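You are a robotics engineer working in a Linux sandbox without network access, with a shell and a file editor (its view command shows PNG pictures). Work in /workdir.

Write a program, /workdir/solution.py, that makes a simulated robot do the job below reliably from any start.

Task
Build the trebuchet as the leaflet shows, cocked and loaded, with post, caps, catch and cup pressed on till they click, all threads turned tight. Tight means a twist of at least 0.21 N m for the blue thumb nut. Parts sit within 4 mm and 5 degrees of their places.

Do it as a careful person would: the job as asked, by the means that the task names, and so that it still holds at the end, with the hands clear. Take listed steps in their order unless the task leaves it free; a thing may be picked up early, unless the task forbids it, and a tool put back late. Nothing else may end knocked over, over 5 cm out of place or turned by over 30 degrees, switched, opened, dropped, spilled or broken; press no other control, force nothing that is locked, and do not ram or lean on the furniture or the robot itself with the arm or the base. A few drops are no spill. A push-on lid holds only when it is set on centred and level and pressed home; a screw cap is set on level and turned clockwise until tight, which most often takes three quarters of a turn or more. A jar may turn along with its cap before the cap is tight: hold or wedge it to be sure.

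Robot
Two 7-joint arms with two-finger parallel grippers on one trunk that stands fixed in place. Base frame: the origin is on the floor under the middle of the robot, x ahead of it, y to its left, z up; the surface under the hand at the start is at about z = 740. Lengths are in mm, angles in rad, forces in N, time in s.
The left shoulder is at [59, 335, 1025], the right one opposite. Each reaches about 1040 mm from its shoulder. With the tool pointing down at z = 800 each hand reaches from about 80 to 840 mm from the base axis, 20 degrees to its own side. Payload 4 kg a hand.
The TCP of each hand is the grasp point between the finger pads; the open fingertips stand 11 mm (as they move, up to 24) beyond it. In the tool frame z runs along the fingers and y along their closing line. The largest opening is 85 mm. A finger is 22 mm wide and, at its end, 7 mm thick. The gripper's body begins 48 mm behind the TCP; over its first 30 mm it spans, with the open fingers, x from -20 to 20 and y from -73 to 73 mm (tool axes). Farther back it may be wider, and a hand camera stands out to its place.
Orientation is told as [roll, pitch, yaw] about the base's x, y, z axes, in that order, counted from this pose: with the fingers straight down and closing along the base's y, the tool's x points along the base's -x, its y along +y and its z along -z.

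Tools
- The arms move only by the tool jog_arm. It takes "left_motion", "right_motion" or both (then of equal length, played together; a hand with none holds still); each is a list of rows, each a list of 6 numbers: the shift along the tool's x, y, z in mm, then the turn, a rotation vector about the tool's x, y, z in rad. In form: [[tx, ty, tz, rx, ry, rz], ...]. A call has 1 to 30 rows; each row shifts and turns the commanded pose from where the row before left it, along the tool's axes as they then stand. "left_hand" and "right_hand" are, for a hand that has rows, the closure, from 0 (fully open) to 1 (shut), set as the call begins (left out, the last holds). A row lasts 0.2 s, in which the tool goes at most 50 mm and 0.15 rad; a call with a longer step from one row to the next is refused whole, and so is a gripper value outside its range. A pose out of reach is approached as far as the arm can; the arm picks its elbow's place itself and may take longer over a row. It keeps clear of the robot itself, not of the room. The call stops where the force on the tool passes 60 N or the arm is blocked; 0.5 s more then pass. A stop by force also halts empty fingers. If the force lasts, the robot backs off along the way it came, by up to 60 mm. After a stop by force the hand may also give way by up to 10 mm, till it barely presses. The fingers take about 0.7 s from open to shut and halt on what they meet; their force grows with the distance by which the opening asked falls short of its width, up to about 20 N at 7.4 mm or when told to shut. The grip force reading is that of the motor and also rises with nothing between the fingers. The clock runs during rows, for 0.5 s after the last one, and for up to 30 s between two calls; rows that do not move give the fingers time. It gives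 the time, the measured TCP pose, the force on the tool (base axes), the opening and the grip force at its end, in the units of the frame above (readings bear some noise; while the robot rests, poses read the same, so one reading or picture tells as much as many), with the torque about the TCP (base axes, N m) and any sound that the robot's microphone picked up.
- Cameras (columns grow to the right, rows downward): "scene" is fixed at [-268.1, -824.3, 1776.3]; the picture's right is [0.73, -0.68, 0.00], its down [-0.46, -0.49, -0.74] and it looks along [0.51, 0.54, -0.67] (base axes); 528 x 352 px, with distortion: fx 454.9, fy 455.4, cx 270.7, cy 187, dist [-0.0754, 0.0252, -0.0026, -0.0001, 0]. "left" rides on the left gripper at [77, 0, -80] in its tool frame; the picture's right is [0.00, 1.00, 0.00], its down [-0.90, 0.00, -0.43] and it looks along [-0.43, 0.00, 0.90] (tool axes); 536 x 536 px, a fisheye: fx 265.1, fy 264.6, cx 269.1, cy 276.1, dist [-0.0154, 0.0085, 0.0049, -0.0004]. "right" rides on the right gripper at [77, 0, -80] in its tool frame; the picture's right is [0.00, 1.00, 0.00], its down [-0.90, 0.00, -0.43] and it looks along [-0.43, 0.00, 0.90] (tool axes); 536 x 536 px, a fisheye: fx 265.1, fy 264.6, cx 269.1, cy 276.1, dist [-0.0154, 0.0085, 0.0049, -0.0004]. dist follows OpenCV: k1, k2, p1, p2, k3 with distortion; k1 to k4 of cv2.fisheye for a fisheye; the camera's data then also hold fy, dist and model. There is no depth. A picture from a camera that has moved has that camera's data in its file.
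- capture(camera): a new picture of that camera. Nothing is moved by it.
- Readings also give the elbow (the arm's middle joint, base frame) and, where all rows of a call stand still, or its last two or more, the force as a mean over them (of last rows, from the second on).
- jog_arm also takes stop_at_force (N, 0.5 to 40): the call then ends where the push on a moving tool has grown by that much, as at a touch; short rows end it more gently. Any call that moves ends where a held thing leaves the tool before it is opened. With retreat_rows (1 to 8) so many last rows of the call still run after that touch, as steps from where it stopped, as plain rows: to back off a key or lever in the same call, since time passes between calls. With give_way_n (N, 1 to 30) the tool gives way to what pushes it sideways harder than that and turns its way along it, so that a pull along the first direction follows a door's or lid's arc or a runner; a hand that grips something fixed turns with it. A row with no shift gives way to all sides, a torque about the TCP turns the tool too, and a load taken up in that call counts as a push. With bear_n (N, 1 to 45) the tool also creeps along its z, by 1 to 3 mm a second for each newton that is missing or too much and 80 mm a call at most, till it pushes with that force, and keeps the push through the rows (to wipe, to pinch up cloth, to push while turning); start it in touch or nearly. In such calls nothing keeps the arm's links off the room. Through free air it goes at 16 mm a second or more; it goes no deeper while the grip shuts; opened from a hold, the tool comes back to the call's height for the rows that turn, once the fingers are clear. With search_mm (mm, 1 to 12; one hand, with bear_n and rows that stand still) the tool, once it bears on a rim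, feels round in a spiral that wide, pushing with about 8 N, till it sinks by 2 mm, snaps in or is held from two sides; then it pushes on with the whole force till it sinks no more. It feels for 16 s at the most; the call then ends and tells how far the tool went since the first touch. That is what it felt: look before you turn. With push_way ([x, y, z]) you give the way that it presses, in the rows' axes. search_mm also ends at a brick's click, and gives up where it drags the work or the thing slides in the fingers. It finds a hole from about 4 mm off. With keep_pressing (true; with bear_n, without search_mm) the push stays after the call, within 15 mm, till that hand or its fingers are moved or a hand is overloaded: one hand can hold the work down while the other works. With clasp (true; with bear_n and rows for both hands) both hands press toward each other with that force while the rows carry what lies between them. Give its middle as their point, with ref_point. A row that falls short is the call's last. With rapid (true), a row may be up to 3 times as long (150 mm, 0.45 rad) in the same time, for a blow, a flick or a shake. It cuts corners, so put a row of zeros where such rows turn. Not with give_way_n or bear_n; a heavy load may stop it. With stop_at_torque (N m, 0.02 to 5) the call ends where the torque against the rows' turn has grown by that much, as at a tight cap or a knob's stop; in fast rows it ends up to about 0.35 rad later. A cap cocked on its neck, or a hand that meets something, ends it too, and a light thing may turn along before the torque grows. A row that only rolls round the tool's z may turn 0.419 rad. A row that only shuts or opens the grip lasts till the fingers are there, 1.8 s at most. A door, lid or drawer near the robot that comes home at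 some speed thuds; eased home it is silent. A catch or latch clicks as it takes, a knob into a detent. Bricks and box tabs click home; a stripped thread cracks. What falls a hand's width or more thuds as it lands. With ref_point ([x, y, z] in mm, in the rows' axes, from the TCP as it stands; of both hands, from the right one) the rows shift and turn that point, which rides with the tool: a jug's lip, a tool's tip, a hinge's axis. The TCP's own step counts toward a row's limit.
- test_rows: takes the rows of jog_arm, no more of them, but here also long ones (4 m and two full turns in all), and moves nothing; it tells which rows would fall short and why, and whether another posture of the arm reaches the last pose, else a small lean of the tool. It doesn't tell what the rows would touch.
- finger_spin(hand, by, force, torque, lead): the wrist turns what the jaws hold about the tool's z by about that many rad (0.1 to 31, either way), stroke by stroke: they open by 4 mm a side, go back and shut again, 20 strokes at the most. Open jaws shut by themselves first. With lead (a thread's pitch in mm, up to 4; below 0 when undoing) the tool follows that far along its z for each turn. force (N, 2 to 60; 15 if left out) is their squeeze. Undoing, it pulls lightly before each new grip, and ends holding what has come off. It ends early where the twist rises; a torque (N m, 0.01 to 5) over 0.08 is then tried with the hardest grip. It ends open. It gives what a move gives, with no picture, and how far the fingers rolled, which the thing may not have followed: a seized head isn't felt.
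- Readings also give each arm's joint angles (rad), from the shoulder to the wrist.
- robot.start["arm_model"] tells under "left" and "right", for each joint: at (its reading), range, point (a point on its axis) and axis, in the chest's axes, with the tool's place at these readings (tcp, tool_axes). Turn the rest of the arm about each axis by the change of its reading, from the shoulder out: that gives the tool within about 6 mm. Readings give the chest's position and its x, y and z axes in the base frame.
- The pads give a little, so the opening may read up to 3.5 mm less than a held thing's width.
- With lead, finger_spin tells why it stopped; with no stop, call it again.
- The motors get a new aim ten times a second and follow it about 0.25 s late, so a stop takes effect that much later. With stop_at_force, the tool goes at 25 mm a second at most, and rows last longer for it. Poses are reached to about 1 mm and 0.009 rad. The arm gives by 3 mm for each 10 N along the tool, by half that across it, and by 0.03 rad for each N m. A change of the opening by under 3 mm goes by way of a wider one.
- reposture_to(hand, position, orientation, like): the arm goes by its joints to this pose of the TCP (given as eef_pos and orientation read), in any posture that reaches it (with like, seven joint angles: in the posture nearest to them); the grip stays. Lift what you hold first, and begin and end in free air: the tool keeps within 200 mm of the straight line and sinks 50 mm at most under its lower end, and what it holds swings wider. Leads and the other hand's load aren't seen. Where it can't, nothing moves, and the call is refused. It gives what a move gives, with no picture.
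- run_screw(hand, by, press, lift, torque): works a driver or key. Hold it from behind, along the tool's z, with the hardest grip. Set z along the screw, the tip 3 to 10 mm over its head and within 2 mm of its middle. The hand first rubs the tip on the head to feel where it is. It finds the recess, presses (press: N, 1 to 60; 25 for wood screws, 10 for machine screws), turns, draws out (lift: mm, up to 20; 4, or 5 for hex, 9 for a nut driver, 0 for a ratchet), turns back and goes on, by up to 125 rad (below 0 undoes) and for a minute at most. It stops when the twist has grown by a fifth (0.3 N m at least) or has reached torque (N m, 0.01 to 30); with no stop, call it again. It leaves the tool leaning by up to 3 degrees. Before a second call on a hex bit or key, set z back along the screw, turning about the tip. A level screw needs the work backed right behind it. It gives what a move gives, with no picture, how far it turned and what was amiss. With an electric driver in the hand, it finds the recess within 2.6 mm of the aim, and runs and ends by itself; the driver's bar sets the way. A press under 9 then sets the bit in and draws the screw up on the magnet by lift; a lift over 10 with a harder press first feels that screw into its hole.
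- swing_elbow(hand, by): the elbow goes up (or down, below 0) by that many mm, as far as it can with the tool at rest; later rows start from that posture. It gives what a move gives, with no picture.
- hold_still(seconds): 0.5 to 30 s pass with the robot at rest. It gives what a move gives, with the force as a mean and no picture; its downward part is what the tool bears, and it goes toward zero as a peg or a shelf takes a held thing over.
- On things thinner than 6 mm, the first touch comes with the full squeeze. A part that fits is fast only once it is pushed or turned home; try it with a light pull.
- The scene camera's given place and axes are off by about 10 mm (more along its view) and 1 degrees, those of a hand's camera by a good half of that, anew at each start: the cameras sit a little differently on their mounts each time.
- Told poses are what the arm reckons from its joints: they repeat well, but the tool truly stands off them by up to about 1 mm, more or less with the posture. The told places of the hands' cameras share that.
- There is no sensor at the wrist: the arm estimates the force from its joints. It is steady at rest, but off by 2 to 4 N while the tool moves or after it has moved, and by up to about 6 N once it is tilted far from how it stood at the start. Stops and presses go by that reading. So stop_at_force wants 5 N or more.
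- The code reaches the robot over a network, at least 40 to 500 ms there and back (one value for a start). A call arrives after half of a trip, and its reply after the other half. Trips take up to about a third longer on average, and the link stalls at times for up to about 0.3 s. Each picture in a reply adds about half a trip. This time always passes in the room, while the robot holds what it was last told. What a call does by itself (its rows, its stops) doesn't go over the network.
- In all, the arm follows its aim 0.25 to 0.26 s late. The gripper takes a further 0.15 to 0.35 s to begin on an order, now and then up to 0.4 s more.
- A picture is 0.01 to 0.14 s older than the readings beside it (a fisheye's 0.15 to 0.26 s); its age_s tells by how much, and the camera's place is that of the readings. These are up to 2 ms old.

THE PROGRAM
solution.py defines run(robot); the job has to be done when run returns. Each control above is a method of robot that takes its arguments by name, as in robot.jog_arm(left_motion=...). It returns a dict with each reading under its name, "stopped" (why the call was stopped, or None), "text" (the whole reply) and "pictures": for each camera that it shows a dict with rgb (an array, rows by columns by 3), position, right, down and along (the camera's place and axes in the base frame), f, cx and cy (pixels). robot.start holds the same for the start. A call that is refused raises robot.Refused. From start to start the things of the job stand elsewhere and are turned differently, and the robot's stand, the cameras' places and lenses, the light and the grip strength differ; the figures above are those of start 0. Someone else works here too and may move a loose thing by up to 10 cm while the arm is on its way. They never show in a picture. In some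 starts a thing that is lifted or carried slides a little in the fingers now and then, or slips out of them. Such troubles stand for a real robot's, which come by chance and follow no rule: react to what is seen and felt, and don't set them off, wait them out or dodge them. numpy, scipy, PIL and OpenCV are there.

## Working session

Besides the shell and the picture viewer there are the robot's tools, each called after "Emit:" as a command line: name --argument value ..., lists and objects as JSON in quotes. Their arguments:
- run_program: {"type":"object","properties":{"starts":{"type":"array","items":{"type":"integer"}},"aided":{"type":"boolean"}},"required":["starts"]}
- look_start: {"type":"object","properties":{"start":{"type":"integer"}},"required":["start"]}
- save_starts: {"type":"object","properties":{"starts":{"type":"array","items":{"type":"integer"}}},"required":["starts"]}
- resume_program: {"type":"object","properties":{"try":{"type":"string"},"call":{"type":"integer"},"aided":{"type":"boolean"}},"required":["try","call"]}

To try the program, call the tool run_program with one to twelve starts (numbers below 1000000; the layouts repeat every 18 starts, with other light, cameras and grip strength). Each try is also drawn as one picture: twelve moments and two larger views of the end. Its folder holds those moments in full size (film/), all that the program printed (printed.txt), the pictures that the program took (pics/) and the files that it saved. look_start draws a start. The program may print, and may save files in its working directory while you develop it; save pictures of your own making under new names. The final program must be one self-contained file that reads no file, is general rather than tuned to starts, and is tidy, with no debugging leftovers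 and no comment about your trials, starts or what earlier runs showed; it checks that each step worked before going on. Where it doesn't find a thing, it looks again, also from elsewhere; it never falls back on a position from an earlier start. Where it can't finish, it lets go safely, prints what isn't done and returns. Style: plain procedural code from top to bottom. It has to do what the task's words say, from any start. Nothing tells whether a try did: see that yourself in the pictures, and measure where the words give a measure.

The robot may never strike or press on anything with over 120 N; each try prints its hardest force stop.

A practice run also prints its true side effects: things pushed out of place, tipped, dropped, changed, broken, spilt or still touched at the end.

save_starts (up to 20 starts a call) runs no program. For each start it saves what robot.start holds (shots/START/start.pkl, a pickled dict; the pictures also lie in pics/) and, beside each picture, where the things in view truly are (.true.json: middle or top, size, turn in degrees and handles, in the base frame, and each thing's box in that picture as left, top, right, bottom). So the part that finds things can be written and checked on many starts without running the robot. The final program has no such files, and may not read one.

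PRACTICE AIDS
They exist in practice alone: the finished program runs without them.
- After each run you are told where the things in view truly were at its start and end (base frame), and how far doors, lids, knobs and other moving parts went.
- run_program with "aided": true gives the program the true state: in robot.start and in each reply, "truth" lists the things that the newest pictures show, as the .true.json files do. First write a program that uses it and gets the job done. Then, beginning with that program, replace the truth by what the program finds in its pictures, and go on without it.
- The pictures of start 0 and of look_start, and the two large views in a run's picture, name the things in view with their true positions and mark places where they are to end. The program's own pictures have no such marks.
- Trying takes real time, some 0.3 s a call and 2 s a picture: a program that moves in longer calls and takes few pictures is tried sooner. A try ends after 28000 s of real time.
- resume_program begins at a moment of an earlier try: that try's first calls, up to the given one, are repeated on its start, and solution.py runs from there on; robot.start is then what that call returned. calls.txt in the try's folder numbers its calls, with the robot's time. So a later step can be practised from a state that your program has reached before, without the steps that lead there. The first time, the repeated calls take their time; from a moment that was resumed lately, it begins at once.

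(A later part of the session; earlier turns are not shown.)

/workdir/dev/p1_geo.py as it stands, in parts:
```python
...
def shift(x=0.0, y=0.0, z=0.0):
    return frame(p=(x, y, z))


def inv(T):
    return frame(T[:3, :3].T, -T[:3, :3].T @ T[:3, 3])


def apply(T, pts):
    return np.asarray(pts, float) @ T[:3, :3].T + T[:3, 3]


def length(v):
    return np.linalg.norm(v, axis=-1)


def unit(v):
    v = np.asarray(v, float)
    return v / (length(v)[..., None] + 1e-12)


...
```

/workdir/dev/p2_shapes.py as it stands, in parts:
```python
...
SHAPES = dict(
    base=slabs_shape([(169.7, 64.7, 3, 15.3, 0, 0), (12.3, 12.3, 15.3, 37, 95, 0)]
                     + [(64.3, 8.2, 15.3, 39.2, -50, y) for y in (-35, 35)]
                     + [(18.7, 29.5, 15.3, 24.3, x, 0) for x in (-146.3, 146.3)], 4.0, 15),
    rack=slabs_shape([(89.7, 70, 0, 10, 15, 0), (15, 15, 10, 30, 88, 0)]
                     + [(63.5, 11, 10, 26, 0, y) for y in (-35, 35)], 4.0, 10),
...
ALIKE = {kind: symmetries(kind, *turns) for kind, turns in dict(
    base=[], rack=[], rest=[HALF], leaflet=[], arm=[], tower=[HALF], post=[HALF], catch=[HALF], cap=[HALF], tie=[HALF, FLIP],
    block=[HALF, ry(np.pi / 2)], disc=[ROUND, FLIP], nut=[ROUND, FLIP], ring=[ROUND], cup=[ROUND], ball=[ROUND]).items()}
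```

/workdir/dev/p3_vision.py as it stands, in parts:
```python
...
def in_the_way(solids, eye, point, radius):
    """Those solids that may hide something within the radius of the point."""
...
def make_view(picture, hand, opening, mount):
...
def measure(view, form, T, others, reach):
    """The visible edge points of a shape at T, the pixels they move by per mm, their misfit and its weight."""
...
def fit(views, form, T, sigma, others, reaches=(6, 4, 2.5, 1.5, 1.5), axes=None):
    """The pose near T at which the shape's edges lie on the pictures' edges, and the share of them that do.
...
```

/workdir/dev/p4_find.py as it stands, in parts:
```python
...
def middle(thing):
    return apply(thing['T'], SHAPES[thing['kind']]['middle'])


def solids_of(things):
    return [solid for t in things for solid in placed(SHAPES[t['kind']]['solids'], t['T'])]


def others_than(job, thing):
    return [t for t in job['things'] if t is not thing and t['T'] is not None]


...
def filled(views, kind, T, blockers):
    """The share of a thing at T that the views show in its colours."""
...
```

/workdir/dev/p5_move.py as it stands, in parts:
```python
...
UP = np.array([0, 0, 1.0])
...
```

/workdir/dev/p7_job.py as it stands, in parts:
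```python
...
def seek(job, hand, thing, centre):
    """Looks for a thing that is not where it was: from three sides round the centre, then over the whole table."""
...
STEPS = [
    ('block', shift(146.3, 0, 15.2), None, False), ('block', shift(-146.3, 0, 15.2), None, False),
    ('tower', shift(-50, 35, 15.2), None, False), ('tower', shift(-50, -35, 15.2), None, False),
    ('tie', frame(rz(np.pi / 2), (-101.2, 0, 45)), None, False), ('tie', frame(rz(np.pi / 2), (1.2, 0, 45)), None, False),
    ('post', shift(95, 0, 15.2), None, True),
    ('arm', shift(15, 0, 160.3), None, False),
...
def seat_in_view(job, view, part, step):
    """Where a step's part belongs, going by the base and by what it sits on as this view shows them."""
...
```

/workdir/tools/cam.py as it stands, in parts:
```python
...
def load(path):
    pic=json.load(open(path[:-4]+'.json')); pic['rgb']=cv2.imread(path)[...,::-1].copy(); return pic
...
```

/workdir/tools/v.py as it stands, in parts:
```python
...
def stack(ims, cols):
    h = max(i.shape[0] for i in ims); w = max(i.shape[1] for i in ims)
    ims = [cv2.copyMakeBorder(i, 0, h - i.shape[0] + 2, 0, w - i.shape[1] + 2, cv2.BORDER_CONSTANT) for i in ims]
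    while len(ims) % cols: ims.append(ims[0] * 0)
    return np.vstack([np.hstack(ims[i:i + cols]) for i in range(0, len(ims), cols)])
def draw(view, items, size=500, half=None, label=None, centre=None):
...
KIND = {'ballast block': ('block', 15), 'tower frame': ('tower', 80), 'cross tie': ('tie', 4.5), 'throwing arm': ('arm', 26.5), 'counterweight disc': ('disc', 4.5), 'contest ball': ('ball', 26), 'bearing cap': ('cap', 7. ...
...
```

```bash
cd /workdir
cat >> tools/v.py <<'E'
def ldrun(run, n):
    D = sorted(glob.glob(f'/workdir/runs/{run}*'))[0]; d = pickle.load(open(f'{D}/v{n:03d}.pkl', 'rb')); st = d['state']; h = d['hand']
    job = dict(st); job['built'] = [st['things'][i] for i in st['built']]; job['reply'] = d['r']; job['truth'] = d['truth']; job['call'] = d['call']
    v = make_view(d['pic'], h, d['r'][h + '_opening'], st['mount'][h]); v['table'] = st['table'].get(h); v['name'] = f'v{n}'; v['rgb'] = d['pic']['rgb']
    return job, v
def terr(job, kind, T):
    c = apply(T, SHAPES[kind]['middle']); tr = [t for t in job['truth'] if KIND.get(t['name'], ('',))[0] == kind]
    return c - min(tr, key=lambda t: length(t['centre'] - c))['centre'] if tr else None
def held(job, v):
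    c = [t for t in job['things'] if 'grip' in t and not any(t is b for b in job['built'])]
    return c[0] if len(c) == 1 else min(c, key=lambda t: abs(len(t['kind'])))
E
cat > dev/t_inhand.py <<'E'
exec(open('/workdir/tools/v.py').read())
for n in (21, 25, 34, 38, 44, 49, 53, 57, 61, 65, 69, 73, 77, 81):
    job, v = ldrun('026', n); part = held(job, v); form, here = SHAPES[part['kind']], v['tool']
    bl, axes = solids_of(others_than(job, part)), here @ shift(z=15)
    down, was = -unit(UP - here[:3, 1] * here[2, 1]), here @ inv(part['grip'])
    t0 = time.time(); out = []
    for d in (-4, -2, 0, 2, 4, 6, 8, 12, 16, 20):
        T, s = fit([v], form, shift(*d * down) @ was, (0.15, 0.3, 0.6, 0.01, 0.002, 0.01), bl, (3, 1.5, 1.5), axes)
        out.append(f"{(T - was)[:3, 3] @ down:.1f}:{s:.2f}")
    print(n, part['kind'], terr(job, part['kind'], was), ' '.join(out), round(time.time() - t0, 2))
E
python3 dev/t_inhand.py
```

```text
21 block [-0.09  0.12  0.04] -4.6:0.35 -0.9:0.90 -1.1:0.89 1.2:0.41 5.3:0.27 5.2:0.23 7.8:0.21 12.1:0.18 16.3:0.23 20.6:0.33 0.09
25 tower [-0.55  1.06  4.33] -3.9:0.82 -2.3:0.83 0.6:0.88 2.1:0.88 3.6:0.90 5.3:0.91 7.4:0.90 10.9:0.90 15.1:0.86 19.6:0.82 0.22
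34 tower [ 0.22  0.76 -0.44] -3.5:0.87 -3.2:0.87 -0.5:0.88 1.0:0.89 3.6:0.91 6.0:0.90 8.4:0.87 11.5:0.83 14.9:0.79 19.9:0.78 0.27
38 tie [-0.71 -1.05 -0.52] -3.5:0.57 -1.2:0.73 -1.0:0.72 -0.8:0.70 4.8:0.52 5.3:0.48 6.9:0.44 10.7:0.36 15.5:0.37 20.1:0.35 0.13
44 tie [-0.21 -0.96  1.47] -4.1:0.52 -0.0:0.65 0.1:0.67 1.9:0.66 2.2:0.58 3.4:0.48 7.5:0.37 11.3:0.31 15.9:0.26 20.0:0.37 0.13
49 post [-0.04 -1.25 -0.55] -3.8:0.68 -1.1:0.72 0.1:0.77 2.5:0.74 2.6:0.74 6.3:0.64 6.5:0.64 12.6:0.63 17.2:0.63 20.2:0.63 0.17
53 arm [-0.65 -1.28  0.64] -1.2:0.88 -0.6:0.89 -0.1:0.91 1.3:0.89 1.5:0.89 2.1:0.85 3.5:0.75 10.9:0.52 15.2:0.50 19.4:0.48 0.32
57 catch [-0.59 -0.78 -0.78] -4.4:0.64 -2.2:0.61 -0.8:0.65 1.1:0.63 2.7:0.54 4.8:0.39 9.3:0.34 12.1:0.29 14.9:0.27 20.0:0.19 0.08
61 cap [ 0.39  0.39 -0.05] -3.8:0.13 -1.2:0.88 -0.9:0.90 3.0:0.46 3.3:0.48 5.0:0.31 7.9:0.20 11.6:0.17 16.4:0.32 21.7:0.33 0.08
65 cap [ 0.17 -1.06 -0.57] -3.1:0.50 -1.7:0.51 -0.7:0.62 1.6:0.49 4.0:0.50 4.5:0.51 8.0:0.33 12.8:0.34 15.5:0.18 19.4:0.31 0.07
69 disc [-0.32 -0.81 -0.75] -1.2:0.76 -1.1:0.77 -0.9:0.77 -0.8:0.79 4.9:0.15 7.2:0.36 7.6:0.36 11.7:0.19 15.9:0.22 19.2:0.18 0.09
73 disc [ 0.51 -0.68 -0.27] -3.4:0.24 -0.3:0.75 -0.1:0.74 0.1:0.75 2.0:0.31 6.0:0.15 8.8:0.39 10.9:0.28 16.5:0.19 19.6:0.19 0.07
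77 disc [ 0.28 -1.74  0.4 ] -3.8:0.21 -0.0:0.72 0.2:0.75 0.4:0.72 0.6:0.73 5.3:0.20 9.2:0.35 10.2:0.35 15.1:0.22 19.4:0.23 0.06
81 nut None -4.1:0.33 -0.4:0.76 -0.2:0.75 -0.1:0.75 3.4:0.21 6.2:0.21 9.6:0.37 10.4:0.40 16.2:0.27 20.0:0.26 0.05
```

```bash
cd /workdir && cat > /tmp/a.py <<'E'
exec(open('/workdir/tools/v.py').read())
ims = []
for n in (24, 25, 33, 34):
    job, v = ldrun('026', n); here = v['tool']
    if n in (25, 34):
        part = held(job, v); T = here @ inv(part['grip'])
    else:
        part = min([t for t in job['things'] if t['kind'] == 'tower'], key=lambda t: length(t['T'][:3, 3] - here[:3, 3])); T = part['T']
    ims.append(draw(v, [(SHAPES['tower'], T, [])], 700, half=110, centre=(269, 300)))
cv2.imwrite('/tmp/a.png', stack(ims, 2))
E
python3 /tmp/a.py
```

```text
(no output)
```

View /tmp/a.png

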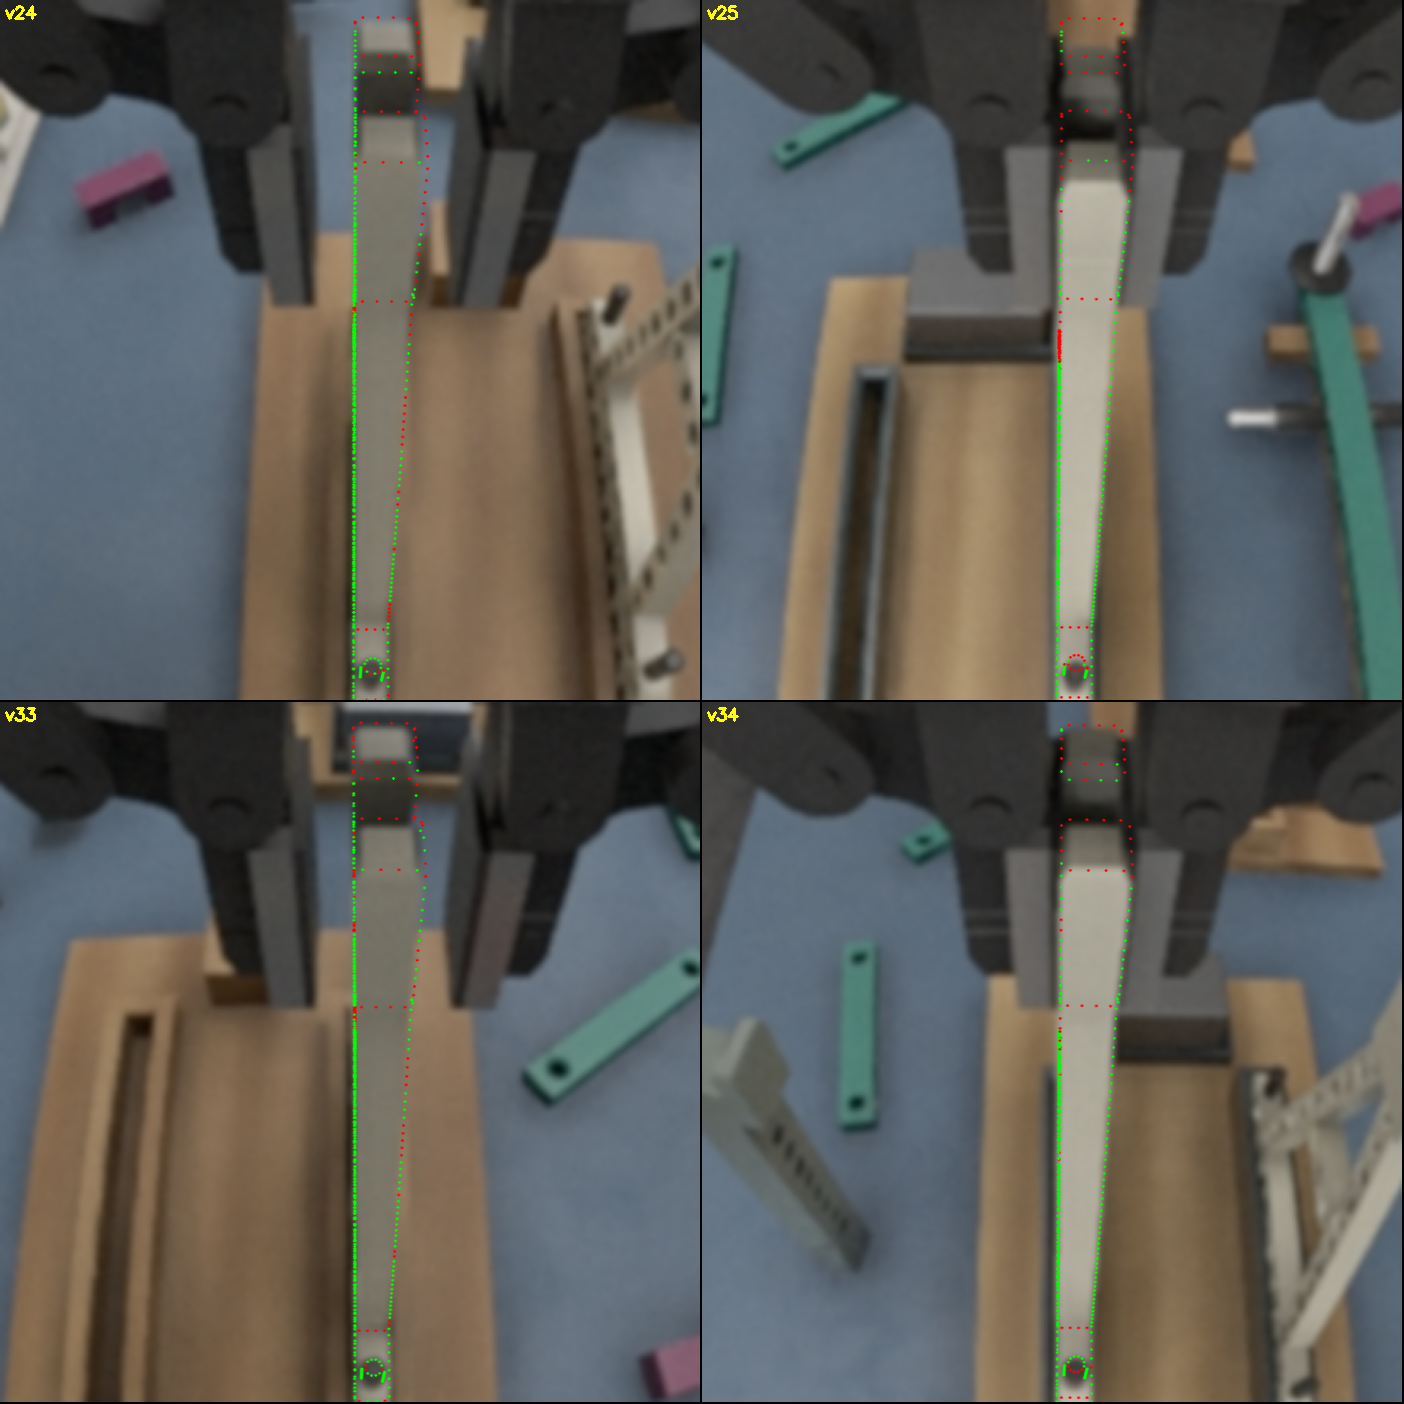

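```bash
cd /workdir && cat > dev/t_inhand.py <<'E'
exec(open('/workdir/tools/v.py').read())
for n in (21, 25, 26, 29, 34, 38, 44, 49, 53, 57, 61, 65, 69, 73, 77, 81):
    job, v = ldrun('026', n); part = held(job, v); form, here = SHAPES[part['kind']], v['tool']
    bl, axes = solids_of(others_than(job, part)), here @ shift(z=15)
    down, was = -unit(UP - here[:3, 1] * here[2, 1]), here @ inv(part['grip'])
    bl = in_the_way(bl + v['fingers'], v['cam'][:3, 3], middle(dict(part, T=was)), form['radius'] + 25)
    def score(T):
        _, slope, misfit, weight = measure(v, form, T, bl, 2.5)
        tell = (slope @ down) ** 2
        return (tell * weight * np.exp(-(misfit / 1.5) ** 2)).sum() / (tell.sum() + 1e-9)
    t0 = time.time(); D = np.arange(-3, 25, 0.5); S = np.array([score(shift(*d * down) @ was) for d in D])
    pk = [i for i in range(1, len(D) - 1) if S[i] >= S[i - 1] and S[i] > S[i + 1]]; pk.sort(key=lambda i: -S[i])
    print(n, part['kind'], terr(job, part['kind'], was), ' '.join(f"{D[i]:.1f}:{S[i]:.2f}" for i in pk[:5]), 'at0 %.2f' % S[6], round(time.time() - t0, 2))
E
python3 dev/t_inhand.py
```

```text
21 block [-0.09  0.12  0.04] -1.5:0.88 20.5:0.40 1.0:0.23 16.0:0.18 5.0:0.11 at0 0.19 0.08
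25 tower [-0.55  1.06  4.33] 5.0:0.43 13.0:0.36 -2.5:0.31 11.0:0.28 8.0:0.28 at0 0.20 0.28
26 tower [-0.19 -0.06  3.3 ] 3.5:0.48 0.0:0.38 -2.5:0.37 12.5:0.36 24.0:0.34 at0 0.38 0.28
29 tower [-0.7   0.76  5.28] 4.0:0.41 22.5:0.36 11.0:0.34 14.5:0.30 -2.5:0.27 at0 0.17 0.28
34 tower [ 0.22  0.76 -0.44] 0.5:0.41 20.0:0.39 8.5:0.36 11.5:0.29 6.5:0.28 at0 0.41 0.35
38 tie [-0.71 -1.05 -0.52] -1.0:0.84 5.0:0.53 10.0:0.32 14.5:0.25 19.5:0.21 at0 0.69 0.17
44 tie [-0.21 -0.96  1.47] 2.5:0.72 0.5:0.58 7.5:0.41 11.5:0.32 22.5:0.19 at0 0.53 0.13
49 post [-0.04 -1.25 -0.55] 0.0:0.47 2.5:0.33 6.5:0.21 21.5:0.21 17.5:0.20 at0 0.47 0.15
53 arm [-0.65 -1.28  0.64] 1.5:0.76 9.5:0.47 4.5:0.41 6.5:0.38 15.0:0.32 at0 0.59 0.42
57 catch [-0.59 -0.78 -0.78] -1.0:0.57 12.0:0.40 23.0:0.35 8.0:0.32 17.5:0.26 at0 0.54 0.08
61 cap [ 0.39  0.39 -0.05] -1.0:0.88 22.0:0.57 24.0:0.53 16.5:0.50 3.0:0.45 at0 0.41 0.09
65 cap [ 0.17 -1.06 -0.57] -0.5:0.73 4.0:0.47 13.5:0.42 1.5:0.36 19.0:0.34 at0 0.61 0.06
69 disc [-0.32 -0.81 -0.75] -1.0:0.84 7.5:0.31 16.0:0.25 22.0:0.16 12.0:0.16 at0 0.55 0.08
73 disc [ 0.51 -0.68 -0.27] 0.0:0.86 9.0:0.34 19.0:0.24 17.0:0.23 13.5:0.18 at0 0.86 0.08
77 disc [ 0.28 -1.74  0.4 ] 0.0:0.83 9.5:0.34 14.5:0.22 17.5:0.22 22.5:0.14 at0 0.83 0.08
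81 nut None 0.0:0.81 10.0:0.36 22.5:0.29 16.5:0.24 13.0:0.22 at0 0.81 0.07
```

```bash
cd /workdir && cat > dev/t_seated.py <<'E'
exec(open('/workdir/tools/v.py').read())
for n, k in ((22, 1), (31, 2), (35, 3), (41, 4), (46, 5), (50, 6), (54, 7), (58, 8), (62, 9), (66, 10), (70, 11), (74, 12), (78, 13), (82, 14)):
    job, v = ldrun('026', n); part = held(job, v); kind = part['kind']; form = SHAPES[kind]
    seat = seat_in_view(job, v, part, STEPS[k]); bl = solids_of(others_than(job, part))
    S = max(seat @ ALIKE[kind], key=lambda T: np.trace(T[:3, :3].T @ part['T'][:3, :3]))
    out = []
    for D in (shift(), shift(z=3), shift(z=6), shift(z=10), shift(z=-5), shift(6), shift(0, 6), shift(20, 20)):
        T, s = fit([v], form, D @ S, (1, 1, 0.3, 0.01, 0.01, 0.02), bl, (4, 2.5, 1.5, 1.5))
        out.append(f"{s:.2f}/{filled([v], kind, T, bl):.2f}/{length(apply(T, form['middle']) - apply(D @ S, form['middle'])):.1f}")
    print(n, kind, ' '.join(out))
E
python3 dev/t_seated.py
```

```text
22 block 0.84/0.97/0.7 0.75/0.97/3.0 0.20/0.93/2.2 0.22/0.91/1.3 0.27/0.95/1.3 0.52/0.92/0.7 0.41/0.97/0.7 0.28/0.49/0.8
31 tower 0.91/0.93/1.1 0.91/0.94/1.4 0.87/0.95/1.9 0.86/0.96/1.8 0.92/0.91/0.4 0.60/0.06/3.4 0.84/0.95/1.4 0.11/0.04/2.0
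35 tower 0.87/0.92/1.1 0.84/0.93/1.7 0.83/0.90/1.5 0.81/0.89/0.8 0.88/0.88/0.9 0.59/0.11/4.2 0.76/0.95/0.9 0.09/0.04/0.9
41 tie 0.83/0.97/0.4 0.82/0.97/0.7 0.77/0.97/0.8 0.71/0.93/1.8 0.61/0.97/1.5 0.67/0.95/0.8 0.35/0.50/0.6 0.37/0.00/0.5
46 tie 0.82/0.97/0.6 0.85/0.97/1.5 0.73/0.97/0.7 0.62/0.96/1.2 0.77/0.97/0.7 0.70/0.97/1.0 0.19/0.65/0.9 0.11/0.00/1.8
50 post 0.76/0.59/1.3 0.75/0.59/0.9 0.61/0.59/1.3 0.54/0.63/1.0 0.67/0.60/1.2 0.48/0.42/1.3 0.26/0.38/0.7 0.22/0.00/2.2
54 arm 0.92/0.92/0.9 0.89/0.91/2.0 0.81/0.90/2.3 0.56/0.87/2.6 0.80/0.94/1.7 0.14/0.76/0.3 0.80/0.91/1.7 0.34/0.09/2.6
58 catch 0.73/0.96/0.4 0.67/0.97/0.4 0.65/0.97/0.4 0.48/0.97/0.8 0.67/0.94/1.3 0.48/0.85/0.6 0.50/0.83/1.4 0.23/0.04/0.8
62 cap 0.83/0.95/0.7 0.85/0.95/2.0 0.35/0.97/1.1 0.33/0.86/0.4 0.56/0.93/2.3 0.31/0.70/1.5 0.56/0.80/1.1 0.36/0.00/0.3
66 cap 0.81/0.96/0.5 0.84/0.97/1.8 0.80/0.97/2.1 0.63/0.95/0.5 0.60/0.94/0.7 0.25/0.38/1.9 0.59/0.95/1.3 0.23/0.00/2.2
70 disc 0.88/0.97/0.7 0.82/0.97/1.3 0.49/0.97/2.2 0.41/0.91/0.8 0.66/0.96/1.9 0.20/0.88/0.8 0.25/0.88/0.8 0.28/0.18/0.8
74 disc 0.76/0.90/0.8 0.69/0.88/1.8 0.44/0.85/0.9 0.44/0.83/1.3 0.57/0.93/1.3 0.25/0.90/0.6 0.38/0.86/1.1 0.18/0.38/1.1
78 disc 0.64/0.92/0.2 0.63/0.92/1.6 0.38/0.90/1.5 0.50/0.86/0.9 0.69/0.91/2.2 0.27/0.88/2.0 0.34/0.92/1.1 0.16/0.39/1.3
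82 nut 0.60/0.95/0.4 0.68/0.94/1.8 0.58/0.93/2.5 0.40/0.85/1.1 0.54/0.96/2.4 0.27/0.69/1.8 0.37/0.84/2.2 0.20/0.00/0.7
```

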